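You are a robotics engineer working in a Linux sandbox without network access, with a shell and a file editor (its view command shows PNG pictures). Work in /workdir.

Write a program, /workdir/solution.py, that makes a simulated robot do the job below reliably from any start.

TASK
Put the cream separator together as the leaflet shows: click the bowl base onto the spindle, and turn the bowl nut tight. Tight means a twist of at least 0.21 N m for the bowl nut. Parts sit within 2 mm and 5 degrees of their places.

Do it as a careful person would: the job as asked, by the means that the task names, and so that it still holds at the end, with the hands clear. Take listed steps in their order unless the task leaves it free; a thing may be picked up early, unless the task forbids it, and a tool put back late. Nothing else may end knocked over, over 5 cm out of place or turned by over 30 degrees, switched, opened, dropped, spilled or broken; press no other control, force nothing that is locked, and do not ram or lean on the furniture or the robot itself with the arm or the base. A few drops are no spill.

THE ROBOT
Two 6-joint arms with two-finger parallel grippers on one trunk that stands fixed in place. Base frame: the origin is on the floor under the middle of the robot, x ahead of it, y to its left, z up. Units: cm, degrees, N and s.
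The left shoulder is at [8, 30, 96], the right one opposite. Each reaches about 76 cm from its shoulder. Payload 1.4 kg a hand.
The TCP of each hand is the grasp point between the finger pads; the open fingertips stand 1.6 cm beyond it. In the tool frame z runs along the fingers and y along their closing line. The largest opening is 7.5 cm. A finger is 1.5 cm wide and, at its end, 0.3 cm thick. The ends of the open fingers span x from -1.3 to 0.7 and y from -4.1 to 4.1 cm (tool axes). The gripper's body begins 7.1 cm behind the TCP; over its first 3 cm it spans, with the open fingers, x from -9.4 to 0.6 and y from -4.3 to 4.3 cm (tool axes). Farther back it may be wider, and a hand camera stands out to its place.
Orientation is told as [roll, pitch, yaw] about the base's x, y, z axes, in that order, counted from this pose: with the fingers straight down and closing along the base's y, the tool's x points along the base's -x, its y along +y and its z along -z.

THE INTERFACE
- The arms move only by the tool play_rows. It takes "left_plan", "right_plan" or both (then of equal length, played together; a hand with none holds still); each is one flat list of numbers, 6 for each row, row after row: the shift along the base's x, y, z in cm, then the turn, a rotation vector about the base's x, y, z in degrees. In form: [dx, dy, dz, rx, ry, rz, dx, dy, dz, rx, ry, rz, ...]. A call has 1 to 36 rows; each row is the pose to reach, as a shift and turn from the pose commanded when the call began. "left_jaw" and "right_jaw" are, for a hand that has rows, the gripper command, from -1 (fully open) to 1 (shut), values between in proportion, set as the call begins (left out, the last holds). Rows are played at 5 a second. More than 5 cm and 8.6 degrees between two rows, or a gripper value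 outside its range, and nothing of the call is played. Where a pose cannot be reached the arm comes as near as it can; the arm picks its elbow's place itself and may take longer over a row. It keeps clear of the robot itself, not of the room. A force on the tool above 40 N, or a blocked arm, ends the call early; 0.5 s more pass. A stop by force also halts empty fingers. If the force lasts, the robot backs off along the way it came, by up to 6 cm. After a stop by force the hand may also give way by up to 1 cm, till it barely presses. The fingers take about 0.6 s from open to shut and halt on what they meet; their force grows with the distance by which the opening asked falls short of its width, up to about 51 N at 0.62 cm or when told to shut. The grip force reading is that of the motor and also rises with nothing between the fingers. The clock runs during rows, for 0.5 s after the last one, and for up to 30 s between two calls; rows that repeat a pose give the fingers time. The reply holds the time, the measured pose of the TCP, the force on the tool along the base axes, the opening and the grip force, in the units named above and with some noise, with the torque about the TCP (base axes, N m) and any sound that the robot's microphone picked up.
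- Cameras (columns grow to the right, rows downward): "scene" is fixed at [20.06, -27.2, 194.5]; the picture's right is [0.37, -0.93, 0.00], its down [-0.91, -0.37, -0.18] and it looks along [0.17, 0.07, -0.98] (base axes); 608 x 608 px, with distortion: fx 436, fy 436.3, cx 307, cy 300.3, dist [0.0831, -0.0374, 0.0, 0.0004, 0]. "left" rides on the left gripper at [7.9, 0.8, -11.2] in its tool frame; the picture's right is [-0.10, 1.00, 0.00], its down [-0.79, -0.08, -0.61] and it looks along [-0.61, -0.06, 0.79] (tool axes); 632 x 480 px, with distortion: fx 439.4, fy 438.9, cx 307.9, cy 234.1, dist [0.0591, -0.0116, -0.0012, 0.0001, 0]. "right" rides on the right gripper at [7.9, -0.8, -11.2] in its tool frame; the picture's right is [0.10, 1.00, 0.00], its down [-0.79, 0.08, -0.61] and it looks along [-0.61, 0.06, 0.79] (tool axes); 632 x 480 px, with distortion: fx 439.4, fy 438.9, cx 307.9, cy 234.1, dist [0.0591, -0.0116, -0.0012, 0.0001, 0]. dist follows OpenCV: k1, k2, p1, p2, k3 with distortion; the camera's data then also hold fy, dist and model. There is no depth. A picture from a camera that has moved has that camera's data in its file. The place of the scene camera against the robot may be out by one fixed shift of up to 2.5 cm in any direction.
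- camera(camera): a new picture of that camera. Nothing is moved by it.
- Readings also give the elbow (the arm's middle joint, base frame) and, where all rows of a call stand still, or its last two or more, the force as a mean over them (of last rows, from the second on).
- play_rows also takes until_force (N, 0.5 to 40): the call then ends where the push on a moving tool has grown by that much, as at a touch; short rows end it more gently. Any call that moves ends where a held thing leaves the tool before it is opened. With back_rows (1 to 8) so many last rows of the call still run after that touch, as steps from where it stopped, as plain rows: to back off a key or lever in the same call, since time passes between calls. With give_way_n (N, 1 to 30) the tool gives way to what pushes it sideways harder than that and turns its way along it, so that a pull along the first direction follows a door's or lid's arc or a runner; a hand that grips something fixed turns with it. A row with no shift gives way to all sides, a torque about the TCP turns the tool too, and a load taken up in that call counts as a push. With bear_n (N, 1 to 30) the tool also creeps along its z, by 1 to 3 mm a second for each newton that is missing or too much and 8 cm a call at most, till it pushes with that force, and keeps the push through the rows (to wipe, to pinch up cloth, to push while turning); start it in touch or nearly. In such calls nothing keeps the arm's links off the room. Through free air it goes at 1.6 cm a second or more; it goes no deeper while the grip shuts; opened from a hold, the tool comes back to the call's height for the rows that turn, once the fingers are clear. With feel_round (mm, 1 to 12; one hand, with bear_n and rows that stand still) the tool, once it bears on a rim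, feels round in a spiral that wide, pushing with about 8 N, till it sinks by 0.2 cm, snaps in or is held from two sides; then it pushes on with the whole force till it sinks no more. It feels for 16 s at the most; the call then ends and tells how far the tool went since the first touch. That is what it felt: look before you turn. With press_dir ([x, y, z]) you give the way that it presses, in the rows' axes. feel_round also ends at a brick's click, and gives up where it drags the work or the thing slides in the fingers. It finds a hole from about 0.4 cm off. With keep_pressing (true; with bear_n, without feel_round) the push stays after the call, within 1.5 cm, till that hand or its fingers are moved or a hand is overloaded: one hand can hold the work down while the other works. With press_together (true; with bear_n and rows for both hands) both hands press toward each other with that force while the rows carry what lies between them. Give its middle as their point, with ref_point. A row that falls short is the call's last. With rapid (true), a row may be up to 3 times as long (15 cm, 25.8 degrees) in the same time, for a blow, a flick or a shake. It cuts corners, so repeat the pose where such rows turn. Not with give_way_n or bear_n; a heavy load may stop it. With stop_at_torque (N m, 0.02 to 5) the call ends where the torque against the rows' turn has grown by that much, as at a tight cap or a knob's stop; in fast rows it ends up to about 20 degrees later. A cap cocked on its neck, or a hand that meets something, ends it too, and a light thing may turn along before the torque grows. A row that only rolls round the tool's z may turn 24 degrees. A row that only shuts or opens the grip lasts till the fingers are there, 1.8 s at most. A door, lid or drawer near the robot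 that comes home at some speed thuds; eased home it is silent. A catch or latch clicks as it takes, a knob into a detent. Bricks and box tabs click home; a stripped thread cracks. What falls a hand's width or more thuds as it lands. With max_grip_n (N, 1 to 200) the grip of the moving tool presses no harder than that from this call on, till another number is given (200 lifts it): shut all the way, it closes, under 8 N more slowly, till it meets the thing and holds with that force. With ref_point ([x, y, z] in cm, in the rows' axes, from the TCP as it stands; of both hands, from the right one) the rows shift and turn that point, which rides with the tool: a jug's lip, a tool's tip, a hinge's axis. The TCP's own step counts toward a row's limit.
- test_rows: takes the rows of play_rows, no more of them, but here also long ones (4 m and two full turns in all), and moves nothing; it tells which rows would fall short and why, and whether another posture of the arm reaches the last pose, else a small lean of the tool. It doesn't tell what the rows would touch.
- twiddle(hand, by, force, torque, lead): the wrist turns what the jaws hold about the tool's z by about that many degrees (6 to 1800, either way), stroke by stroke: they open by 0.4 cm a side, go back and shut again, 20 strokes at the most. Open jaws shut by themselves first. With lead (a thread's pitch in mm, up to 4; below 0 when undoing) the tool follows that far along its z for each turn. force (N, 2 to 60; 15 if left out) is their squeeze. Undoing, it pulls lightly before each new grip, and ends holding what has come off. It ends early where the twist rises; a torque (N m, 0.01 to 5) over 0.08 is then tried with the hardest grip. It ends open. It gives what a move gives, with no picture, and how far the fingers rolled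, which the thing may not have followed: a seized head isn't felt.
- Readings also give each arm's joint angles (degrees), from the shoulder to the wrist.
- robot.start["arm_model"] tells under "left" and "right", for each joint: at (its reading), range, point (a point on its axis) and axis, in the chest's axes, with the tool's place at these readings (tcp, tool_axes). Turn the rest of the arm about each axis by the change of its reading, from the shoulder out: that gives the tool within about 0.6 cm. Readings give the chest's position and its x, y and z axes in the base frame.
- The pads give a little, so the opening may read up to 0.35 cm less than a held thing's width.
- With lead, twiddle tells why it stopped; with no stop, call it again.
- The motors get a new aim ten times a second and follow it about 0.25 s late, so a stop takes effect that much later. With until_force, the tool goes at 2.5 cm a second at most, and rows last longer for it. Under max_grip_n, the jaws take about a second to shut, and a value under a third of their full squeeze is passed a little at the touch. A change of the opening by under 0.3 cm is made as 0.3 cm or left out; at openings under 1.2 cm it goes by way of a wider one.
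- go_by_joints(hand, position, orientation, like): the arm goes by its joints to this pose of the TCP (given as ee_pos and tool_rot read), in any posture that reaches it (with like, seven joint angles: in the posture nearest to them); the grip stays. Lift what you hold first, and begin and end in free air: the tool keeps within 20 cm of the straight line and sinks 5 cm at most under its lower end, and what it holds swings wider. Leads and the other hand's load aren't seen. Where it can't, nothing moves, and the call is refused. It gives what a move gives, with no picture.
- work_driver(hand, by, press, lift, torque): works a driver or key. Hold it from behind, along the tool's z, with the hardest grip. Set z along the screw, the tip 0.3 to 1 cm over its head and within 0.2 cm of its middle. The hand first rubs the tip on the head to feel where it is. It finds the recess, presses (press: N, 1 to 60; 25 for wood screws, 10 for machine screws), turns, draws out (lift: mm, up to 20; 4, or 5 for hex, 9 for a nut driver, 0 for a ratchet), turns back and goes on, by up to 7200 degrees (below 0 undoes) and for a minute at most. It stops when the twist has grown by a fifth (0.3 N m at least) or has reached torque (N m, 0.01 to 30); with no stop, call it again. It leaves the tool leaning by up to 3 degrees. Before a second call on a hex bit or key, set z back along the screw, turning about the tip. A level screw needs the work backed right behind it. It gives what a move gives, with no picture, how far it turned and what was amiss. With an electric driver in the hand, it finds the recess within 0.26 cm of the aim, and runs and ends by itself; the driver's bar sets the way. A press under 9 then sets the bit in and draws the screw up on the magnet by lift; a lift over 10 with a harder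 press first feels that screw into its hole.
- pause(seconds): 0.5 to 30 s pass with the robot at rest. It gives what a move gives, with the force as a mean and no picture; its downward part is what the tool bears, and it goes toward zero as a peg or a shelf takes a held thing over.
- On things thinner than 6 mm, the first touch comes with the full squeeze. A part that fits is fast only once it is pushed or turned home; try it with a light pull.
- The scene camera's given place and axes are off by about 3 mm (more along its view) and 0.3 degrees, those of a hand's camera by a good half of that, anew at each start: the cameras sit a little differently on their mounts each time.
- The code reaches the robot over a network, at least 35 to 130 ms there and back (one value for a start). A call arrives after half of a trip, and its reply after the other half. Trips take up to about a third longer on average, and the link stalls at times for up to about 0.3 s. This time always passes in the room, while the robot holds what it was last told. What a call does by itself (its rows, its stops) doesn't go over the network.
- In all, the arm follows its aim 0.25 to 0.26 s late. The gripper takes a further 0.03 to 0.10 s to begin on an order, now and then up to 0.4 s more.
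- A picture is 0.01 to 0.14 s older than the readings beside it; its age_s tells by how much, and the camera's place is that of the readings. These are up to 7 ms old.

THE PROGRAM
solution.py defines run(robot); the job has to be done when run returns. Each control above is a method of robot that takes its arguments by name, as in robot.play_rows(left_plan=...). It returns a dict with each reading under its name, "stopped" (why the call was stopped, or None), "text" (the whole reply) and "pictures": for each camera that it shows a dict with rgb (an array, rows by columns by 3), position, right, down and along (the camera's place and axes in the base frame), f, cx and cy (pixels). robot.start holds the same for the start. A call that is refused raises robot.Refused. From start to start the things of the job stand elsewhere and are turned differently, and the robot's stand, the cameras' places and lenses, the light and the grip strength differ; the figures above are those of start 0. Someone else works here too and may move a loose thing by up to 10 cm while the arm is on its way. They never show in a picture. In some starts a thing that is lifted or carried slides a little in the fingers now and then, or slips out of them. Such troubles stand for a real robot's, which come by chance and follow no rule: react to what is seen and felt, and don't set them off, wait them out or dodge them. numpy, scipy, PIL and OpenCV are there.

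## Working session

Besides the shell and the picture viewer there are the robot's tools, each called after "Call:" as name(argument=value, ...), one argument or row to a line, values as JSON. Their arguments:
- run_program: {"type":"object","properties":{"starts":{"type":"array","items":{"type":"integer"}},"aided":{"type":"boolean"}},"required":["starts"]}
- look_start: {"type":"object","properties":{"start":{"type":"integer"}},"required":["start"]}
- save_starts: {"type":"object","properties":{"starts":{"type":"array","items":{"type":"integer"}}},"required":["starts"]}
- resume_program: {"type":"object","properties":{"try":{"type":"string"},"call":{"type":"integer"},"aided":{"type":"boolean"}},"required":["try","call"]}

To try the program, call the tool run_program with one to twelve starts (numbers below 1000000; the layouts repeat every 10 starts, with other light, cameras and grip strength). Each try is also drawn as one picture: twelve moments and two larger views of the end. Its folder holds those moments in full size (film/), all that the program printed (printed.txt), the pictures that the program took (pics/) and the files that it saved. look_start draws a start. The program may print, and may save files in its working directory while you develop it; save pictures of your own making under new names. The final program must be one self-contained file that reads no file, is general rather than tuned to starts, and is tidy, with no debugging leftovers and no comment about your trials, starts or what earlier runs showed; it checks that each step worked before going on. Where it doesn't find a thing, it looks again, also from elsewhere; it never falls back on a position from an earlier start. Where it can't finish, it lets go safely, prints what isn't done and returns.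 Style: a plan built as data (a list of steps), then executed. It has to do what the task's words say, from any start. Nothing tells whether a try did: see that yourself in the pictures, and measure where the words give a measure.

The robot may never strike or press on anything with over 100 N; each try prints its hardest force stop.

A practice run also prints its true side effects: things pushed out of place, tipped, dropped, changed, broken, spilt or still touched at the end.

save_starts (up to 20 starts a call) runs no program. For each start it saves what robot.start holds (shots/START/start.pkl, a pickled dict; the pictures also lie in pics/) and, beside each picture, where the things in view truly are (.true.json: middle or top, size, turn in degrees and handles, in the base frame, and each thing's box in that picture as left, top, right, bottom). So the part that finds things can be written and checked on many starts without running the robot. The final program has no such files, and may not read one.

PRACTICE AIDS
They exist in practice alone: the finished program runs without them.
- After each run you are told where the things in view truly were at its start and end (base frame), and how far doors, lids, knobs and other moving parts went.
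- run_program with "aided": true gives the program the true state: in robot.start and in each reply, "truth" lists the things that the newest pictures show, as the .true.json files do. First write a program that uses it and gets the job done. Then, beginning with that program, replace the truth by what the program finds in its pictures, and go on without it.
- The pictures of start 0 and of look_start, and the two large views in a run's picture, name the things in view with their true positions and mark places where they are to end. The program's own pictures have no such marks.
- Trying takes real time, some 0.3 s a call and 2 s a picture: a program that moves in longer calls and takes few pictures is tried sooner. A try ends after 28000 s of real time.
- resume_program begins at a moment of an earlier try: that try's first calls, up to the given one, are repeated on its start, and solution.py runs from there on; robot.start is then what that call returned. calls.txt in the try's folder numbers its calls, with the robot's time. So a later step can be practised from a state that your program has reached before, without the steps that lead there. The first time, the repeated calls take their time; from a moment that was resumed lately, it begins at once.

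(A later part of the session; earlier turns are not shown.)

```bash
cd /workdir; cat src/b_shapes.py
```

```text
# ---------------------------------------------------------------- the parts' shapes

@dataclass
class Block:
    """A box on a turned body, by its extents in the body's frame. Only a sharp one's edges are looked for."""
    x: tuple
    y: tuple
    z: tuple
    colour: str
    sharp: bool = True

    def __post_init__(self):
        self.low, self.high = np.array([self.x, self.y, self.z], float).T

    def corners(self, height):
        return np.array([[self.x[i], self.y[j], height] for i, j in ((0, 0), (1, 0), (1, 1), (0, 1))])

    def edges(self):
        """The ends of each edge and the direction that it is seen from."""
        foot, top = map(self.corners, self.z)
        for i in range(4 if self.sharp else 0):
            yield top[i - 1], top[i], UP
            side = np.cross(foot[i] - foot[i - 1], UP)
            yield foot[i - 1], foot[i], side / length(side)

    def clearance(self, points):
        beyond = np.maximum(self.low - points, points - self.high)
        return length(np.maximum(beyond, 0)) + np.minimum(beyond.max(-1), 0)

    def hides(self, points, eye):
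        way = eye - points + 1e-9
        ends = np.array([(self.low - points) / way, (self.high - points) / way])
        return np.maximum(ends.min(0).max(-1), 1e-4) < np.minimum(ends.max(0).min(-1), 1)


class Shape:
    """A turned body. Its section is a list of corners (radius, height), counter-clockwise."""

    def __init__(self, colour, section, blocks=()):
        self.colour, self.blocks = colour, blocks
        self.corners = np.array(section, float).reshape(-1, 2)
        self.sides = np.roll(self.corners, -1, 0) - self.corners
        self.normals = self.sides[:, ::-1] * [1, -1] / length(self.sides)[:, None]
        self.radius, self.height = self.corners.max(0, initial=0)
        self.height = max([self.height] + [block.z[1] for block in blocks])
        self.span = max([self.radius] + [length(block.corners(0)).max() for block in blocks])

    def hides(self, points, eye):
        """Which points the body hides from the eye; all in its own frame."""
        hidden = np.zeros(len(points), bool)
        middle, way = UP * self.height / 2, eye - points
        share = np.clip(((middle - points) * way).sum(1) / (way * way).sum(1), 0, 1)
        near = length(points + share[:, None] * way - middle) < math.hypot(self.span, self.height / 2)
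        if near.any():
            hidden[near] = self._crosses(points[near], way[near])
            for block in self.blocks:
                hidden[near] |= block.hides(points[near], eye)
        return hidden

    def _crosses(self, points, way):
        (r, z), (dr, dz) = self.corners.T, self.sides.T
        flat = np.abs(dz) < 1e-3
        slope = dr / np.where(flat, 1, dz)
        pp, pw, ww = ((a[:, :2] * b[:, :2]).sum(1)[:, None] for a, b in ((points, points), (points, way), (way, way)))
        height, climb = points[:, 2:], way[:, 2:] + 1e-9
        r0, r1 = r + slope * (height - z), slope * climb
        a, b, c = ww - r1 * r1 + 1e-9, pw - r0 * r1, pp - r0 * r0
        root = np.sqrt(np.maximum(b * b - a * c, 0))
        hit = np.zeros(a.shape, bool)
        for t in ((-b - root) / a, (-b + root) / a):
            rise = height + t * climb - z
            hit |= ~flat & (root > 0) & (t > 1e-4) & (t < 1) & (rise * (rise - dz) < 0)
        t = (z - height) / climb
        out = np.sqrt(np.maximum(pp + 2 * t * pw + t * t * ww, 0)) - r
        return (hit | flat & (t > 1e-4) & (t < 1) & (out * (out - dr) < 0)).any(1)

    def outline(self, eye, gap, section=True, blocks=True):
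        """Points a gap apart on the edges that the eye sees: place, tangent and the way out of the body."""
        rows = [np.zeros((0, 3, 3))]
        reach, toward = math.hypot(*eye[:2]) + 1e-6, math.atan2(eye[1], eye[0])
        for i, ((r, z), side, normal) in enumerate(zip(self.corners, self.sides, self.normals) if section else ()):
            if r > 0:
                angles = toward + np.linspace(0, 2 * math.pi, int(np.clip(2 * math.pi * r / gap, 10, 160)), False)
                out = normal + self.normals[i - 1]
                round_about = turned([1, 0], angles + math.pi / 2)
                rows.append(np.stack([turned([r, z], angles), round_about, turned(out / length(out), angles)], 1))
            count = int(length(side) / gap)
            grazing = (r - normal[1] * (eye[2] - z) / max(normal[0], 1e-6)) / reach
            if normal[0] > 0.1 and abs(grazing) < 0.98 and count:
                places = [r, z] + np.outer((np.arange(count) + 0.5) / count, side)
                for angle in toward + np.array([1, -1]) * math.acos(grazing):
                    angles = np.full(count, angle)
                    rows.append(np.stack([turned(v, angles) for v in (places, side / length(side), normal)], 1))
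        for block in self.blocks if blocks else ():
            for start, end, out in block.edges():
                count = int(length(end - start) / gap)
                places = start + np.outer((np.arange(count) + 0.5) / max(count, 1), end - start)
                rows.append(np.stack(np.broadcast_arrays(places, (end - start) / length(end - start), out), 1))
        rows = np.concatenate(rows)
        return rows[~self.hides(rows[:, 0] + 0.04 * rows[:, 2], eye)]

    def surface(self, gap):
        """Points a gap apart all over the turned body, and their normals."""
        rows = [np.zeros((0, 2, 3))]
        for corner, side, normal in zip(self.corners, self.sides, self.normals):
            rings = math.ceil(length(side) / gap)
            for ring in range(rings):
                place = corner + side * (ring + 0.5) / rings
                count = round(2 * math.pi * place[0] * length(side) / rings / gap ** 2)
                angles = 2.4 * len(rows) + np.linspace(0, 2 * math.pi, count, False)
                rows.append(np.stack([turned(place, angles), turned(normal, angles)], 1))
        return np.concatenate(rows)

    def hull(self):
        """Points that stand for the body where it must keep clear of others."""
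        angles = np.linspace(0, 2 * math.pi, 16, False)
        tips = [block.corners(z) * [share, 1, 1] for block in self.blocks for z in block.z for share in (1, .8)]
        return np.concatenate([turned(corner, angles) for corner in self.corners] + tips)

    def tipped(self, angle, over=0.0):
        """The body's pose on a level when it is tipped toward x, with a height on its axis over the origin."""
        axes = spin([0, angle, 0])
        return frame(axes, [-over * axes[0, 2], 0, -(self.hull() @ axes[2]).min()])

    def clearance(self, points):
        """How far points of its own frame are from the body; below 0 inside it."""
        gaps = np.full(points.shape[:-1], np.inf)
        if len(self.corners):
            offsets = np.stack([length(points[..., :2]), points[..., 2]], -1)[..., None, :] - self.corners
            share = np.clip((offsets * self.sides).sum(-1) / (self.sides ** 2).sum(-1), 0, 1)
            gaps = length(offsets - share[..., None] * self.sides).min(-1)
            level = offsets[..., 1] / (self.sides[:, 1] + 1e-9)
            crossings = ((level >= 0) & (level < 1) & (offsets[..., 0] < level * self.sides[:, 0])).sum(-1)
            gaps = np.where(crossings % 2, -gaps, gaps)
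        for block in self.blocks:
            gaps = np.minimum(gaps, block.clearance(points))
        return gaps


def turned(section_points, angles):
    """Points or directions (radius, height) of a section, turned about the axis by angles in radians."""
    r, z = np.moveaxis(np.asarray(section_points, float), -1, 0)
    return np.stack(np.broadcast_arrays(r * np.cos(angles), r * np.sin(angles), z), -1)


def channel(end, half, colour):
    """A spout's channel: two walls and a floor."""
    walls = [Block((5.3, end), sides, (.6, 1.72), colour) for sides in ((-half, .1 - half), (half - .1, half))]
    return walls + [Block((5.3, end), (-half, half), (.61, .7), colour, False)]


SHAPES = {
    "drive unit": Shape("red", [(0, .78), (4.37, .78), (4.37, 7.02), (5.59, 7.02), (5.59, 7.8), (4.57, 7.8),
                                (4.57, 8.16), (4.3, 8.45), (4.2, 8.45), (4.2, 7.8), (.98, 7.8), (.98, 8.15),
                                (.47, 8.15), (.47, 9.3), (.3, 9.53), (0, 9.53)],
                        [Block((-5.37, 5.37), (-6.14, 6.14), (0, .76), "red"),
                         Block((4.4, 8.8), (-.8, .8), (1, 6.5), "steel", False),
                         Block((8.8, 14), (-1, 1), (1, 3), "wood", False)]),
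    "bowl base": Shape("steel", [(0, 0), (3.18, 0), (3.18, .74), (2.55, .74), (2.55, 1.65), (.8, 1.65), (.8, 9.5),
                                 (.64, 9.72), (0, 9.72)]),
    "bowl seal": Shape("red", [(2.75, 0), (3.14, 0), (3.14, .39), (2.75, .39)]),
    "milk distributor": Shape("brass", [(.85, 0), (2.48, 0), (2.48, .3), (1.5, 1.39), (1.18, 1.39), (1.18, 5.2),
                                        (1.02, 5.4), (.85, 5.4)]),
    "cone disc": Shape("steel", [(2.3, 0), (2.48, 0), (2.48, .3), (1.55, 1.33), (1.25, 1.33), (1.25, 1.1)]),
    "top disc": Shape("blue", [(2.3, 0), (2.48, 0), (2.48, .3), (1.54, 1.25), (1.54, 3), (1.24, 3), (1.24, 1.1)]),
    "bowl hood": Shape("steel", [(2.77, 0), (3.13, 0), (3.13, 4.18), (1.99, 5.31), (1.99, 7.2), (.85, 7.2),
                                 (.85, 6.8), (1.66, 6.8), (1.66, 5.2), (2.77, 3.9)]),
    "bowl nut": Shape("brass", [(.83, 0), (1.59, 0), (1.59, 1.24), (.83, 1.24)]),
    "bowl guard": Shape("red", [(4.68, 0), (5.04, 0), (5.04, 5.4), (4.68, 5.4)]),
    "skim spout": Shape("steel", [(4.2, 0), (4.55, 0), (4.55, .47), (5.47, .47), (5.47, 2.43), (5.19, 2.43),
                                  (5.19, .8), (3.85, .8), (2.85, 1.84), (2.49, 1.84), (3.5, .78), (3.5, .47),
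                                  (4.2, .47)],
                        channel(10.9, 1.03, "steel")),
    "cream spout": Shape("brass", [(4.75, 0), (5.05, 0), (5.05, .47), (5.47, .47), (5.47, 2.41), (5.2, 2.41),
                                   (5.2, .8), (2.75, .8), (2.55, 1.82), (2.2, 1.82), (2.36, .49), (4.75, .47)],
                         channel(9.6, .72, "brass")),
    "float chamber": Shape("steel", [(0, 0), (5.03, 0), (5.03, .47), (5.5, .47), (5.5, .72), (2.58, 1.39),
                                     (2.58, 1.65), (3.15, 1.65), (3.15, 4.47), (2.9, 4.47), (2.9, 1.95), (0, 1.95)]),
    "milk float": Shape("white", [(0, 0), (2.59, 0), (2.59, .7), (.7, .92), (.7, 2.04), (0, 2.04)]),
    "milk tank": Shape("steel", [(0, 0), (2.75, 0), (2.75, .59), (3.6, .59), (6.9, 3.4), (6.9, 6.54), (6.48, 6.54),
                                 (6.48, 3.5), (3.4, .94), (1.08, .94), (1.08, 2.48), (.82, 2.48), (.66, 2.28),
                                 (.66, .94), (0, .94)]),
    "tank stopper": Shape("black", [(0, 0), (.58, 0), (.58, 6.53), (1.11, 6.53), (1.11, 7.7), (.9, 7.89), (0, 7.89)]),
    "holder": Shape("wood", [(0, 0), (2.39, 0), (2.39, .67), (1.39, .67), (1.39, 2.93), (.7, 2.93), (.7, .67),
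                             (0, .67)]),
    "peg": Shape("wood", [(0, 1.01), (1.49, 1.01), (1.49, 3.03), (1.14, 3.03), (1.14, 3.4), (0, 3.4)],
                 [Block((-4.2, 4.2), (-4.2, 4.2), (0, .9), "wood", False)]),
    "seal stand": Shape("wood", [], [Block((-2.96, 2.96), (-3.76, 3.76), (0, .77), "wood"),
                                     Block((-.68, .68), (-3.78, 3.78), (.77, 1.98), "wood")]),
}

TRUNK = Shape("white", [(0, 0), (16.5, 0), (16.5, 30), (0, 30)])
PARTS = [kind for kind, shape in SHAPES.items() if shape.colour != "wood"]
# What a part waits on, and how high above the table its foot is then.
STANDS = {"bowl seal": ("seal stand", 2.0), "cone disc": ("peg", 2.1), "top disc": ("peg", 2.1),
          "tank stopper": ("holder", .67)}
# How a part lies when it has fallen over, counted from the point under which it is then gripped.
FALLEN = {kind: SHAPES[kind].tipped(angle, over) for kind, angle, over in (
    ("bowl base", 105.2, 6.5), ("milk distributor", 104.9, 3.8), ("top disc", 109.2, 2.3), ("bowl hood", 90, 2.8))}


def levels_of(kind):
    """The heights at which a loose part's foot can be: on its stand, if it has one, and on the table."""
    return [TABLE + STANDS[kind][1], TABLE] if kind in STANDS else [TABLE]
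```

```bash
cd /workdir; cat src/c_picture.py
```

```text
# ---------------------------------------------------------------- pictures

# Each colour as log(red / green), log(blue / green) and log(brightness / the table's), then their spreads.
COLOURS = {
    "table": (-.17, -.035, -.1, .05, .05, .45),
    "steel": (.01, -.01, .3, .07, .07, .6),
    "white": (.01, -.03, .8, .05, .05, .3),
    "black": (.02, -.02, -.7, .10, .10, .3),
    "red": (.85, -.13, -.1, .26, .10, .5),
    "brass": (.25, -.85, -.1, .15, .32, .6),
    "wood": (.23, -.27, .3, .07, .08, .4),
    "blue": (-.35, .4, 0, .17, .12, .5),
}
WAYS = 8
SURE = 0.3


def slopes_of(rgb, blur):
    soft = 8 * np.sqrt(cv2.GaussianBlur(rgb.astype(np.float32), (0, 0), blur) + 6)
    return [cv2.Sobel(soft, cv2.CV_32F, dx, 1 - dx, scale=1 / 8) for dx in (1, 0)]


class Picture:
    """A picture with its lens, its camera's pose and the pixels that the robot does not cover."""

    def __init__(self, shot):
        self.rgb = shot["rgb"]
        self.size = np.array(self.rgb.shape[1::-1])
        self.focal = np.array([shot["f"], shot.get("fy", shot["f"])])
        self.centre = np.array([shot["cx"], shot["cy"]])
        self.lens = np.array(shot.get("dist", np.zeros(5)), float)
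        self.pose = frame(squared_up([shot["right"], shot["down"], shot["along"]]), shot["position"])
        self.free = np.ones(self.rgb.shape[:2], np.uint8)
        self.slopes = slopes_of(self.rgb, 0.7)
        self.layers = {}

    @property
    def eye(self):
        return self.pose[:3, 3]

    def depth(self, points):
        return (points - self.eye) @ self.pose[:3, 2]

    def scale(self, point):
        """Pixels to the centimetre at a point."""
        return self.focal[0] / max(length(point - self.eye), 5)

    def project(self, points):
        local = within(self.pose, points)
        x, y = (np.clip(local[..., i] / np.maximum(local[..., 2], 1e-3), -1.4, 1.4) for i in (0, 1))
        k1, k2, p1, p2, k3 = self.lens
        r = x * x + y * y
        grow = 1 + np.minimum(r, 1.5) * k1 + np.minimum(r, 1.5) ** 2 * (k2 + np.minimum(r, 1.5) * k3)
        return self.centre + self.focal * np.stack([x * grow + 2 * p1 * x * y + p2 * (r + 2 * x * x),
                                                    y * grow + p1 * (r + 2 * y * y) + 2 * p2 * x * y], -1)

    def at_height(self, pixels, height):
        """The points of a level plane that the pixels show."""
        matrix = np.array([[self.focal[0], 0, self.centre[0]], [0, self.focal[1], self.centre[1]], [0, 0, 1]])
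        flat = cv2.undistortPoints(np.array(pixels, float).reshape(-1, 1, 2), matrix, self.lens).reshape(-1, 2)
        rays = np.c_[flat, np.ones(len(flat))] @ self.pose[:3, :3].T
        return self.eye + rays * ((height - self.eye[2]) / np.minimum(rays[:, 2:], -1e-3))

    def cover(self, points, margin):
        """Marks what lies behind the hull of the points as unseen."""
        hull = cv2.convexHull(np.round(self.project(points)).astype(np.int32))
        cv2.fillConvexPoly(self.free, hull, 0)
        cv2.polylines(self.free, [hull], True, 0, 2 * margin)

    def shows(self, pixels):
        cell = np.round(pixels).astype(int)
        kept = np.clip(cell, 3, self.size - 4)
        return (cell == kept).all(-1) & (self.free[kept[..., 1], kept[..., 0]] > 0)

    def across(self, points, tangents):
        """Where edge points show, and the directions across the edges there."""
        pixels = self.project(points)
        along = self.project(points + 0.01 * tangents) - pixels
        return pixels, along[:, ::-1] * [1, -1] / (length(along)[:, None] + 1e-12)

    def nearest_edges(self, pixels, normals, reach):
        """How far along each normal a clear edge lies, and how clear it is."""
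        steps = np.arange(-reach - 0.5, reach + 0.6, 0.5)
        line = pixels[:, None] + steps[:, None] * normals[:, None]
        total = 0
        for aside in (-1.5, 0, 1.5):
            spots = (line + aside * (normals[:, ::-1] * [-1, 1])[:, None]).astype(np.float32)
            for slope, share in zip(self.slopes, normals.T):
                total = total + cv2.remap(slope, spots, None, cv2.INTER_LINEAR) * share[:, None, None]
        strength = np.sqrt((total ** 2).mean(2)) / 3 * self.shows(line)
        before, here, after = strength[:, :-2], strength[:, 1:-1], strength[:, 2:]
        merit = (here >= before) & (here > after) & (before > 0) & (after > 0)
        merit = merit * np.minimum(here, 6 + 0.15 * here) * np.exp(-(steps[1:-1] / reach) ** 2)
        best = np.arange(len(pixels)), merit.argmax(1)
        bend = np.minimum(before[best] - 2 * here[best] + after[best], -1e-6)
        fine = np.clip(0.25 * (before[best] - after[best]) / bend, -0.3, 0.3)
        return steps[1:-1][best[1]] + fine, here[best] * (merit[best] > 0)

    def outline(self, shape, pose, others):
        """The points of a shape's outline, in its own frame, that this picture should show."""
        local = shape.outline(within(pose, self.eye), 4 / self.scale(pose[:3, 3]))
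        points, _, out = np.moveaxis(placed(local, pose), 1, 0)
        seen = self.shows(self.project(points)) & (self.depth(points) > 4)
        seen[seen] = in_sight((points + 0.04 * out)[seen], self.eye, others)
        return local[seen]

    def pull(self, outline, reach, pivot):
        """Matches outline points to the picture's edges.

        Returns the normal equations for a shift and turn of the points about the pivot, and the
        share of them that lie on an edge.
        """
        points, slack = outline[:, 0], max(1.0, self.scale(outline[:, 0].mean(0)) / 22)
        reach *= slack
        pixels, normals = self.across(points, outline[:, 1])
        miss, strength = self.nearest_edges(pixels, normals, reach)
        rates = np.stack([((self.project(points + 0.01 * e) - pixels) * normals).sum(1) * 100 for e in np.eye(3)], 1)
        rates = np.c_[rates, np.radians(np.cross(points - pivot, rates))]
        weight = np.clip((strength - 0.8) / 3, 0, 1) / (1 + (miss / (0.3 * reach)) ** 2) ** 2
        weight *= 0.4 / (1 + weight.sum() / 60) / slack ** 2
        on_edge = (np.abs(miss) < slack) & (strength > 1.2)
        return rates.T @ (rates * weight[:, None]), rates.T @ (weight * miss), on_edge.mean()

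    def measure(self, shape, guess, others, pivot, spread, floor=-math.inf):
        """Fits a shape's pose above a floor, from a guess with a covariance of shift and turn about the pivot.

        Returns the pose and the share of its outline that lies on edges; what the fit hides counts as missed.
        """
        expected = 0.9 * len(self.outline(shape, guess, others))
        joint = frame(np.eye(3), pivot)
        hung, firmness = np.linalg.inv(joint) @ guess, np.linalg.inv(spread)
        middle = carry(guess, UP * shape.height / 2)
        shifts, scores = self.match([(shape, guess)], 3 * math.sqrt(spread.diagonal()[:3].max()) * self.scale(middle), others)
        slid = self.pose[:3, :2] @ shifts[scores.argmax()] * self.depth(middle) / self.focal[0]
        fits = []
        for shift, reaches in ((np.zeros(3), (5, 4, 3, 2, 2)), (slid, (9, 7, 5, 4, 3, 2, 2))):
            moved, share = nudged(joint, np.append(shift, np.zeros(3))), 0
            for reach in reaches:
                outline = placed(self.outline(shape, moved @ hung, others), moved @ hung)
                if len(outline) < 12:
                    share = 0
                    break
                info, draw, share = self.pull(outline, reach, moved[:3, 3])
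                moved = nudged(moved, np.linalg.solve(info + firmness, draw - firmness @ step_between(joint, moved)))
            pose = moved @ hung
            fits.append((pose, share * min(1, len(outline) / max(expected, 1)) * (pose[2, 3] > floor)))
        return max(fits, key=lambda fit: fit[1])

    def best_fit(self, shape, guesses, enough, *terms):
        """Measures a shape from the first guess and, unless that share is enough, from the others too."""
        fits = [self.measure(shape, guesses[0], *terms)]
        if fits[0][1] < enough:
            fits += [self.measure(shape, guess, *terms) for guess in guesses[1:]]
        return max(fits, key=lambda fit: fit[1] + 0.04 * (fit is fits[0]))

    def tones(self, rgb):
        """Log colour ratios and brightness, balanced by the table's green."""
        def logs(values):
            r, g, b = np.moveaxis(np.log(values.astype(np.float32) + 4), -1, 0)
            return np.stack([r - g, b - g, np.maximum(r, g) / 2 + g / 2], -1)

        sample = cv2.blur(self.rgb, (5, 5))[::4, ::4][self.free[::4, ::4] > 0]
        sample = logs(sample[sample[:, 1] > 25])
        sample = sample[sample[:, 1] < 0.12]
        green = sample[sample[:, 0] < np.percentile(sample[:, 0], 8) + 0.06]
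        return logs(rgb) - (np.median(green, 0) - [*COLOURS["table"][:2], 0]).astype(np.float32)

    def layer(self, shrink):
        """Maps of a shrunken picture: edge evidence by direction, the odds of each colour, what is seen."""
        if shrink not in self.layers:
            def small(image):
                how = cv2.INTER_AREA if shrink >= 1 else cv2.INTER_CUBIC
                return np.maximum(cv2.resize(image, None, fx=1 / shrink, fy=1 / shrink, interpolation=how), 0)

            rgb = small(self.rgb.astype(np.float32))
            maps = self.layers[shrink] = np.ones((WAYS + len(COLOURS) + 1, *rgb.shape[:2]), np.float32)
            edges, odds = maps[:WAYS], maps[WAYS:-1]
            gx, gy = slopes_of(rgb, 0.6)
            for edge, angle in zip(edges, np.arange(WAYS) * math.pi / WAYS):
                edge[:] = np.tanh(np.sqrt(np.square(gx * math.cos(angle) + gy * math.sin(angle)).mean(2)) / 4)
            for edge, crosswise in zip(edges, edges[WAYS // 2:]):
                edge[:] = cv2.GaussianBlur(edge - crosswise, (0, 0), 0.5)
                crosswise[:] = -edge
            tones = self.tones(cv2.GaussianBlur(rgb, (0, 0), 0.6))
            for odd, colour in zip(odds, np.float32(list(COLOURS.values()))):
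                odd[:] = np.exp(-0.5 * np.square((tones - colour[:3]) / colour[3:]).sum(-1))
            odds /= odds.sum(0) / 2 + 0.01
            np.minimum(odds, 1, out=odds)
            maps *= small(self.free.astype(np.float32)) > 0.9
        return self.layers[shrink]

    def match(self, members, radius, others=()):
        """Slides the look of some shapes, given with their poses, over the picture by up to a radius in pixels.

        Returns the shifts and a score of up to 1 for each.
        """
        place = members[0][1][:3, 3]
        shrink = self.shrink_at(place)
        maps = self.layer(shrink)
        span = math.ceil(radius / shrink)
        shifts = np.stack(np.meshgrid(*[np.arange(-span, span + 1)] * 2), -1).reshape(-1, 2)

        def share(pixels, planes):
            cells = np.round((pixels + 0.5) / shrink - 0.5).astype(int)
            total, seen = np.zeros((2, 2 * span + 1, 2 * span + 1), np.float32)
            for (x, y), plane in zip(cells - span, planes):
                x0, y0 = max(x, 0), max(y, 0)
                x1, y1 = min(x + 2 * span + 1, maps.shape[2]), min(y + 2 * span + 1, maps.shape[1])
                if x0 < x1 and y0 < y1:
                    total[y0 - y:y1 - y, x0 - x:x1 - x] += maps[plane, y0:y1, x0:x1]
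                    seen[y0 - y:y1 - y, x0 - x:x1 - x] += maps[-1, y0:y1, x0:x1]
            return (total / np.maximum(seen, 0.5 * len(cells) + 8)).ravel()

        edges, skin, planes, about = look_of(members, others, self.eye, 2.5 * shrink / self.scale(place))
        edge = share(self.project(edges[:, 0]), self.ways(edges))
        own = plane_of(members[0][0].colour)
        colour = share(self.project(skin), planes) - 0.5 * share(self.project(about), [own] * len(about))
        return shifts * shrink, np.sqrt(np.maximum(edge, 0) * np.maximum(colour, 0))

    def glance(self, points, planes, shrink):
        """The values of a layer's maps where the points show."""
        maps = self.layer(shrink)
        cells = np.round((self.project(points) + 0.5) / shrink - 0.5).astype(int)
        kept = np.clip(cells, 0, np.array(maps.shape[:0:-1]) - 1)
        return maps[planes, kept[..., 1], kept[..., 0]] * (cells == kept).all(-1)

    def tint(self, shape, pose, others):
        """The share of a shape's skin that shows its colour."""
        _, skin, planes, _ = look_of([(shape, pose)], others, self.eye, 1)
        return self.glance(skin, planes, 1).sum() / max(self.shows(self.project(skin)).sum(), 1)

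    def shrink_at(self, place):
        return 2.0 ** round(math.log2(max(self.scale(place), 4) / 8))

    def ways(self, outline):
        """The maps that hold the edges of an outline."""
        normals = self.across(outline[:, 0], outline[:, 1])[1]
        return np.round(np.arctan2(normals[:, 1], normals[:, 0]) / math.pi * WAYS).astype(int) % WAYS


def plane_of(colour):
    return WAYS + list(COLOURS).index(colour)


def placed(outline, pose):
    outline = outline @ pose[:3, :3].T
    outline[:, 0] += pose[:3, 3]
    return outline


def in_sight(points, eye, bodies):
    """Which points none of the bodies, each a shape and its pose, hides from the eye."""
    seen = np.ones(len(points), bool)
    for shape, pose in bodies:
        seen[seen] = ~shape.hides(within(pose, points[seen]), within(pose, eye))
    return seen


def look_of(members, others, eye, gap):
    """The outline of a group of shapes, points on its skin with their colours' maps, and points beside it."""
    def unhidden(points):
        return in_sight(points, eye, [*members, *others])

    edges, skin, planes = [], [], []
    for shape, pose in members:
        outline = placed(shape.outline(within(pose, eye), gap, blocks=False), pose)
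        edges.append(outline[unhidden(outline[:, 0] + 0.04 * outline[:, 2])])
        points, normals = np.moveaxis(shape.surface(max(shape.radius / 8, 0.3)) @ pose[:3, :3].T, 1, 0)
        points = points + pose[:3, 3] + 0.04 * normals
        facing = (normals * (eye - points)).sum(1) / length(eye - points)
        points = points[(facing > np.arange(len(points)) * 0.618 % 1) & unhidden(points)]
        skin.append(points)
        planes += [plane_of(shape.colour)] * len(points)
    shape, pose = members[0]
    angles = np.linspace(0, 2 * math.pi, 24, False)
    hole = shape.corners[:, 0].min() - 0.7
    rings = [(shape.radius + 0.8, 0), (shape.radius + 0.8, shape.height / 2)] + [(hole, 0)] * int(hole > 1)
    about = carry(pose, np.concatenate([turned(ring, angles) for ring in rings]))
    return np.concatenate(edges), np.concatenate(skin), planes, about[unhidden(about)]


def group_at(kind, place):
    """The shapes seen where a part waits: itself and its stand, if that is round."""
    members = [(SHAPES[kind], upright(place))]
    stand, height = STANDS.get(kind, (None, 0))
    if stand and SHAPES[stand].radius and abs(place[2] - TABLE - height) < 0.5:
        members.append((SHAPES[stand], upright(place - UP * height)))
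    return members


def search(picture, kind, height, low, high, lie=None):
    """Where a kind of part may stand, or else lie, between two corners of a level: (score, place), best first."""
    shape = SHAPES[kind]
    tile = min(length(np.append((np.array(low) + high) / 2, height) - picture.eye) / 8, 12)
    lift = UP * (shape.height / 2 if lie is None else shape.radius)
    corners = tile / 2 * np.array([[1, 1, 0], [1, -1, 0], [-1, 1, 0], [-1, -1, 0]])
    probes = np.array([[x, y, 0] for x, y in itertools.product(np.arange(-1, 1.01, 0.04), repeat=2)])
    found = []
    for x, y in itertools.product(*(np.arange(a + tile / 2, b + tile / 2, tile) for a, b in zip(low, high))):
        place = np.array([x, y, height])
        about = place + lift + probes * (tile / 2 + shape.radius)
        tint = picture.glance(about, plane_of(shape.colour), picture.shrink_at(place))
        if picture.depth(place) < 8 or tint.mean() * (tile + 2 * shape.radius) ** 2 < 0.35 * shape.radius ** 2:
            continue
        pixel = picture.project(place + lift)
        radius = min(np.abs(picture.project(place + lift + corners) - pixel).max(), 100)
        shifts, scores = picture.match(group_at(kind, place) if lie is None else [(shape, upright(place) @ lie)], radius)
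        places = picture.at_height(pixel + shifts, height + lift[2]) - lift
        scores = scores * (np.abs(places - place).max(1) < 0.55 * tile)
        while scores.max() > 0.25:
            best = scores.argmax()
            found.append((float(scores[best]), places[best]))
            scores = scores * (length(places - places[best]) > 2.5)
    return distinct(found)


def search_fallen(picture, kind, low, high):
    """Where a kind of part may lie on its side between two corners of the table: (score, place, yaw), best first."""
    return distinct([(*hit, yaw) for yaw in range(0, 360, 10) if kind in FALLEN
                     for hit in search(picture, kind, TABLE, low, high, upright(0 * UP, yaw) @ FALLEN[kind])])


def distinct(hits):
    """The hits that have no better one close by, best first."""
    kept = []
    for hit in sorted(hits, key=lambda hit: -hit[0]):
        if all(length(hit[1] - other[1]) > 2.5 for other in kept):
            kept.append(hit)
    return kept


def open_hits(radius, hits, taken):
    """The good hits for a part of some radius at places that no other part, given by its kind and place, takes up."""
    return [hit for hit in hits if hit[0] > SURE and all(
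        length((hit[1] - place)[:2]) > 0.8 * (radius + SHAPES[kind].radius) for kind, place in taken)]


def share_out(wanted, hits):
    """Gives each wanted kind its best place, the clearest cases first: a list of kinds and places."""
    wanted, given = list(wanted), []

    def lead(kind):
        scores = [score for score, _ in open_hits(SHAPES[kind].radius, hits[kind], given)] + [SURE] * 9
        return scores[0] - scores[wanted.count(kind)]

    while wanted:
        kind = max(wanted, key=lead)
        wanted.remove(kind)
        given += [(kind, place) for _, place in open_hits(SHAPES[kind].radius, hits[kind], given)[:1]]
    return given


def facing(picture, shape, place, about=0, span=180):
    """The yaw, within a span to either side of another, at which a shape's blocks best fit the picture."""
    def fit(yaw):
        pose, total = upright(place, yaw), 0
        eye = within(pose, picture.eye)
        for block in shape.blocks:
            top = np.array([[x, y, block.z[1] + 0.05] for x in np.linspace(*block.x, 9)[1:-1]
                            for y in np.linspace(*block.y, 7)[1:-1]])
            top = carry(pose, top[~shape.hides(top, eye)])
            total += picture.glance(top, plane_of(block.colour), shrink).sum() / (len(top) + 3)
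        edges = placed(shape.outline(eye, 0.4, section=False), pose)
        return total + picture.glance(edges[:, 0], picture.ways(edges), shrink).sum() / (len(edges) + 3)

    shrink = picture.shrink_at(place)
    return max(about + np.arange(-span, span, 2.0), key=fit)


def sharpness(picture, block, place, yaws, others):
    """How closely a picture's edges run along the top edges of a block, for each of its yaws."""
    corners, soft = block.corners(block.z[1]), np.sqrt(picture.rgb.astype(np.float32) + 6)
    total = np.zeros(len(yaws))
    for start, end in zip(corners, np.roll(corners, 1, 0)):
        across = np.outer(np.linspace(-0.9, 0.9, 45), np.cross(UP, end - start) / length(end - start))
        strip = start + np.linspace(0.1, 0.9, 40)[:, None, None] * (end - start) + across
        probes = carry(upright(place, yaws.mean()), strip[:, ::11].reshape(-1, 3)) + 0.05 * UP
        seen = (picture.shows(picture.project(probes)) & in_sight(probes, picture.eye, others)).reshape(40, -1).all(1)
        for i, yaw in enumerate(yaws if seen.sum() > 11 else ()):
            pixels = picture.project(carry(upright(place, yaw), strip[seen].reshape(-1, 3))).astype(np.float32)
            profile = cv2.remap(soft, pixels.reshape(-1, 45, 2), None, cv2.INTER_LINEAR).sum(0)
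            total[i] += np.square(np.diff(profile, axis=0)).sum()
    return total
```

```bash
cd /workdir; cat src/e_world.py
```

```text
# ---------------------------------------------------------------- what is known of the table

STANDING = np.diag(np.square([.4, .4, .01, .05, .05, 5]))       # the doubt of a part's pose on its level
SITTING = np.diag(np.square([.15, .15, .4, 4, 4, 4]))           # and just after it was let go
JOLT = np.array([.2, .2, .2, .3, .3, .3])                       # and that of a tool whose joints' play has shifted


class Thing:
    """A part or a stand: where the belief has it, and whether it stands there."""
    lie = LEVEL                     # its pose, counted from its place and yaw
    tint = 0.0                      # the share of it that showed its colour on its seat

    def __init__(self, belief, kind):
        self.belief, self.kind, self.shape = belief, kind, SHAPES[kind]
        self.cells = belief.add(np.zeros(4), np.zeros((4, 4)))
        self.standing, self.fitted, self.seen, self.stand = False, False, False, None
        self.miss = np.zeros(6)     # its shift and turn from its seat, as last measured
        self.failures = []          # the arm and the pitch of each grip that has failed on it

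    @property
    def place(self):
        return self.belief.mean[self.cells[:3]]

    @property
    def yaw(self):
        return self.belief.mean[self.cells[3]]

    @property
    def pose(self):
        return upright(self.place, self.yaw) @ self.lie

    @property
    def fallen(self):
        return tilt_of(self.lie) > 45

    def put(self, place, yaw, spread, like=None, lie=LEVEL):
        self.belief.set(self.cells, np.append(place, yaw), spread, like and like.cells)
        self.standing, self.lie = True, lie


class SceneCamera:
    def __init__(self, robot, belief):
        self.robot, self.belief = robot, belief
        self.given = Picture(robot.start["pictures"]["scene"]).pose
        self.cells = belief.add(np.zeros(6), np.diag(np.square([1.3, 1.3, 1.3, .25, .25, .25])))

    def camera_pose(self):
        return nudged(self.given, self.belief.mean[self.cells])

    def camera_rates(self):
        turns = np.radians(np.cross(self.camera_pose()[:3, 3], np.eye(3)))
        return np.block([[np.eye(3), np.zeros((3, 3))], [turns, np.eye(3)]])

    def snap(self):
        picture = Picture(self.robot.camera(camera="scene")["pictures"]["scene"])
        picture.pose = self.camera_pose()
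        return picture


class World:
    """The things on the table, and the cameras that tell where they are."""

    def __init__(self, robot):
        self.belief = Belief()
        self.arms = [Arm(robot, side, self.belief) for side in HANDS]
        self.scene = SceneCamera(robot, self.belief)
        self.things = []
        self.front = None       # the least x at which parts stood

    @property
    def drive(self):
        return next(thing for thing in self.things if thing.kind == "drive unit")

    def add(self, kind):
        self.things.append(Thing(self.belief, kind))
        return self.things[-1]

    def standing(self, kind=None):
        return [thing for thing in self.things if thing.standing and kind in (None, thing.kind)]

    def bodies(self, *but):
        """The shapes and poses of everything that stands or is held."""
        held = [(arm.load.shape, arm.pose() @ arm.hold) for arm in self.arms if arm.load and arm.load not in but]
        return held + [(thing.shape, thing.pose) for thing in self.standing() if thing not in but]

    def rates(self, camera, camera_rates, thing, pivot):
        """How each cell of the belief shifts and turns a thing, about a pivot, before a camera."""
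        rates = np.zeros((6, len(self.belief.mean)))
        rates[[0, 1, 2, 5], thing.cells] = 1
        shifts, turns = camera_rates[:, :3], camera_rates[:, 3:]
        rates[:, camera.cells] = -np.c_[shifts + np.radians(np.cross(turns, pivot)), turns].T
        return rates

    def outlines(self, picture, things):
        outlines = {}
        for thing in things:
            middle = within(picture.pose, thing.place + UP * thing.shape.height / 2)
            if middle[2] > 3 and (np.abs(middle[:2]) < 0.8 * middle[2] + thing.shape.span).all():
                outlines[thing] = picture.outline(thing.shape, thing.pose, self.bodies(thing))
        return {thing: outline for thing, outline in outlines.items() if len(outline) > 20}

    def line_up(self, picture, camera, things):
        """Moves the belief to where the things roughly show, by the largest group of matches that agree."""
        belief, camera_rates, sightings = self.belief, camera.camera_rates(), []
        for thing in things:
            middle = thing.place + UP * thing.shape.height / 2
            slopes = (picture.project(middle + 0.01 * np.eye(3)) - picture.project(middle)).T * 100
            rates = slopes @ self.rates(camera, camera_rates, thing, middle)[:3]
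            doubt = math.sqrt(np.trace(rates @ belief.cov @ rates.T))
            if doubt > 2.5 and thing.shape.radius:
                shifts, scores = picture.match([(thing.shape, thing.pose)], min(2.5 * doubt + 4, 110), self.bodies(thing))
                if scores.max() > SURE:
                    sightings.append((scores.max(), rates, shifts[scores.argmax()], 1.5 * picture.shrink_at(middle)))
        sightings.sort(key=lambda sighting: -sighting[0])
        groups = [(0, 0)]
        for seed in range(min(len(sightings), 5)):
            change, cov, worth = np.zeros(len(belief.mean)), belief.cov, 0
            for score, rates, shift, noise in [sightings[seed], *sightings[:seed], *sightings[seed + 1:]]:
                firmness = np.linalg.inv(rates @ cov @ rates.T + noise ** 2 * np.eye(2))
                miss = shift - rates @ change
                if miss @ firmness @ miss < 14:
                    gain = cov @ rates.T @ firmness
                    change, cov, worth = change + gain @ miss, cov - gain @ rates @ cov, worth + score
            groups.append((worth, change))
        belief.mean = belief.mean + max(groups, key=lambda group: group[0])[1]

    def study(self, picture, camera, trust=1.0, rough=True):
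        """Updates the belief by a picture.

        Returns, for each thing in view, the share of its outline on edges, and the share of all outlines.
        """
        belief, prior = self.belief, self.belief.mean.copy()
        picture.pose = camera.camera_pose()
        outlines = self.outlines(picture, self.standing())
        if rough:
            self.line_up(picture, camera, sorted(outlines, key=lambda thing: -len(outlines[thing]))[:10])
        for reach in (6, 4, 3, 2, 2):
            picture.pose, camera_rates = camera.camera_pose(), camera.camera_rates()
            if reach in (6, 3):
                outlines = self.outlines(picture, self.standing())
            info, draw, shares = np.zeros(belief.cov.shape), np.zeros(len(prior)), {}
            for thing, outline in outlines.items():
                own_info, own_draw, shares[thing] = picture.pull(placed(outline, thing.pose), reach, thing.place)
                if reach > 2 or shares[thing] > 0.3:
                    rates = self.rates(camera, camera_rates, thing, thing.place)
                    info, draw = info + trust * rates.T @ own_info @ rates, draw + trust * rates.T @ own_draw
            cov = np.linalg.solve(np.eye(len(prior)) + belief.cov @ info, belief.cov)
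            belief.mean = prior + cov @ (draw + info @ (belief.mean - prior))
        belief.cov = (cov + cov.T) / 2
        return shares, np.average(list(shares.values()), weights=[len(o) for o in outlines.values()]) if shares else 0

    def look(self, arm):
        """Takes and studies a hand's picture. Returns it with the shares of the things' outlines that it bears out."""
        belief = self.belief
        for thing in self.standing():
            belief.blur(thing.cells, [.004, .004, .002, .02])
        picture = arm.snap()
        before = arm.pose()  # DEV
        prior = belief.copy()
        shares, fit = self.study(picture, arm)
        if fit < 0.55 and shares:
            first, (belief.mean, belief.cov) = belief.copy(), map(np.copy, prior)
            belief.blur(arm.cells[42:48], JOLT)
            other_shares, other_fit = self.study(picture, arm)
            log("  again", fit, other_fit)  # DEV
            if other_fit > fit + 0.08:
                shares, fit = other_shares, other_fit
            else:
                belief.mean, belief.cov = first
        if fit < 0.36:
            log("  picture not matched", dev_shares(shares))  # DEV
            (belief.mean, belief.cov), shares = prior, dict.fromkeys(shares, 0)
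        picture.pose = arm.camera_pose()
        for thing in shares:
            if shares[thing] < 0.55 and thing.shape.radius and not thing.fitted and thing.kind not in ("drive unit", "peg"):
                self.follow(picture, thing, shares)
            thing.seen |= shares[thing] > 0.45
        dev_picture(self, picture); log("  look", arm.side, "jump", step_between(before, arm.pose()), dev_shares(shares))  # DEV
        return picture, shares

    def square_drive(self, overview, pictures):
        """Tells the drive unit's yaw: roughly by its crank in the scene picture, then by its foot in the others."""
        drive, overview.pose = self.drive, self.scene.camera_pose()
        yaws = facing(overview, drive.shape, drive.place) + np.linspace(-8, 8, 65)
        sharp = sum(sharpness(picture, drive.shape.blocks[0], drive.place, yaws, self.bodies()) for picture in pictures)
        self.belief.set(drive.cells[3:], yaws[sharp.argmax()] if sharp.any() else yaws.mean(), 0.1)
        log("  drive yaw", yaws.mean(), drive.yaw)  # DEV

    def jog(self, stand):
        """Allows for a stand having been pushed a little, along with those on its board and what waits on them."""
        group = [thing for thing in self.standing() if (thing.stand or thing).kind == stand.kind]
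        middle = np.mean([thing.place for thing in group], 0)
        ways = np.zeros((len(self.belief.mean), 3))
        for thing in group:
            x, y, _ = np.radians(thing.place - middle)
            ways[thing.cells] = np.array([[1, 0, -y], [0, 1, x], [0, 0, 0], [0, 0, 1]]) * [.15, .15, .8]
        self.belief.cov += ways @ ways.T

    def follow(self, picture, thing, shares):
        """Looks for a loose thing that shows badly: close to where it was, and for a part then farther round."""
        others = self.bodies(thing)
        if len(picture.outline(thing.shape, thing.pose, others)) < 80:
            return
        pose, share = picture.measure(thing.shape, thing.pose, others, thing.place, STANDING)
        if share > max(0.55, shares[thing] + 0.15):
            step = step_between(upright(thing.place, thing.yaw), pose @ np.linalg.inv(thing.lie))
            log("  nudged", thing.kind, step, shares[thing], share)  # DEV
            for moved in filter(None, (thing, thing.stand)):
                self.belief.mean[moved.cells] += [*step[:2], 0, step[5] * (moved is thing and thing.kind in PARTS)]
                self.belief.blur(moved.cells, [.15, .15, .01, 1.5])
            shares[thing] = share
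        elif share < 0.4 and thing.kind in PARTS:
            self.spot(picture, thing, thing.place, shares)

    def taken(self, part, shares):
        """The kinds and places of the other parts, but for those that the shares cast doubt on."""
        return [(other.kind, other.place) for other in self.standing()
                if other is not part and other.kind in PARTS and shares.get(other, 1) > 0.35]

    def spot(self, picture, part, centre, shares):
        """Searches a hand's picture for a part round a place, and enters it where it shows well."""
        fits = [(None, 0)]
        for level in levels_of(part.kind):
            hits = search(picture, part.kind, level, centre[:2] - 13, centre[:2] + 13)
            for _, place in open_hits(part.shape.radius, hits, self.taken(part, shares))[:2]:
                guess = upright(place, facing(picture, part.shape, place) if part.shape.blocks else 0)
                others = self.bodies(part, part.stand) + group_at(part.kind, place)[1:]
                if len(picture.outline(part.shape, guess, others)) > 50:
                    fits.append(picture.measure(part.shape, guess, others, place, STANDING))
        pose, share = max(fits, key=lambda fit: fit[1])
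        log("  spot", part.kind, part.place, pose is not None and pose[:3, 3], share)  # DEV
        if share > 0.58 or share > 0.42 and length(pose[:3, 3] - part.place) < 1:
            self.enter(picture, part, pose[:3, 3], 0.4)
            shares[part] = share

    def spot_fallen(self, picture, part, centre, shares):
        """Searches a hand's picture for a part on its side round a place, and enters it where it shows well."""
        hits, lie = search_fallen(picture, part.kind, centre[:2] - 7, centre[:2] + 7), FALLEN.get(part.kind)
        fits = [picture.measure(part.shape, upright(place, yaw + turn) @ lie, self.bodies(part), place, STANDING)
                for _, place, yaw in open_hits(0, hits, self.taken(part, shares))[:3] for turn in (0, -8, 8)]
        pose, share = max(fits, key=lambda fit: fit[1], default=(None, 0))
        log("  spot fallen", part.kind, [(round(h[0], 2), h[1], h[2]) for h in hits[:3]], share)  # DEV
        if share > 0.56:
            pose, part.stand = pose @ np.linalg.inv(lie), None
            part.put(pose[:3, 3], bearing(pose[:, 0]), [.4, .4, .03, 4], lie=lie)

    def enter(self, picture, part, place, spread):
        """Takes a part, and the stand that it waits on, into the belief where a picture shows it."""
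        part.put(place, facing(picture, part.shape, place) if part.shape.blocks else 0, [spread, spread, .03, 4])
        kind, height = STANDS.get(part.kind, (None, 0))
        if kind and place[2] > TABLE + height / 2:
            foot = place - UP * height
            known = [stand for stand in self.standing(kind) if length(stand.place - foot) < 3]
            part.stand = known[0] if known else part.stand or self.add(kind)
            part.stand.put(foot, 0 if SHAPES[kind].radius else facing(picture, SHAPES[kind], foot), [.06, .06, .03, 4], part)
        else:
            part.stand = None

    def lift_for(self, part, place):
        """How far a part at a place has to rise to be well above all that lies under or within it."""
        return max(other.place[2] + other.shape.height + 1 - place[2] if length((other.place - place)[:2])
                   < max(part.shape.radius, other.shape.radius) else 0 for other in self.standing() if other is not part)
```

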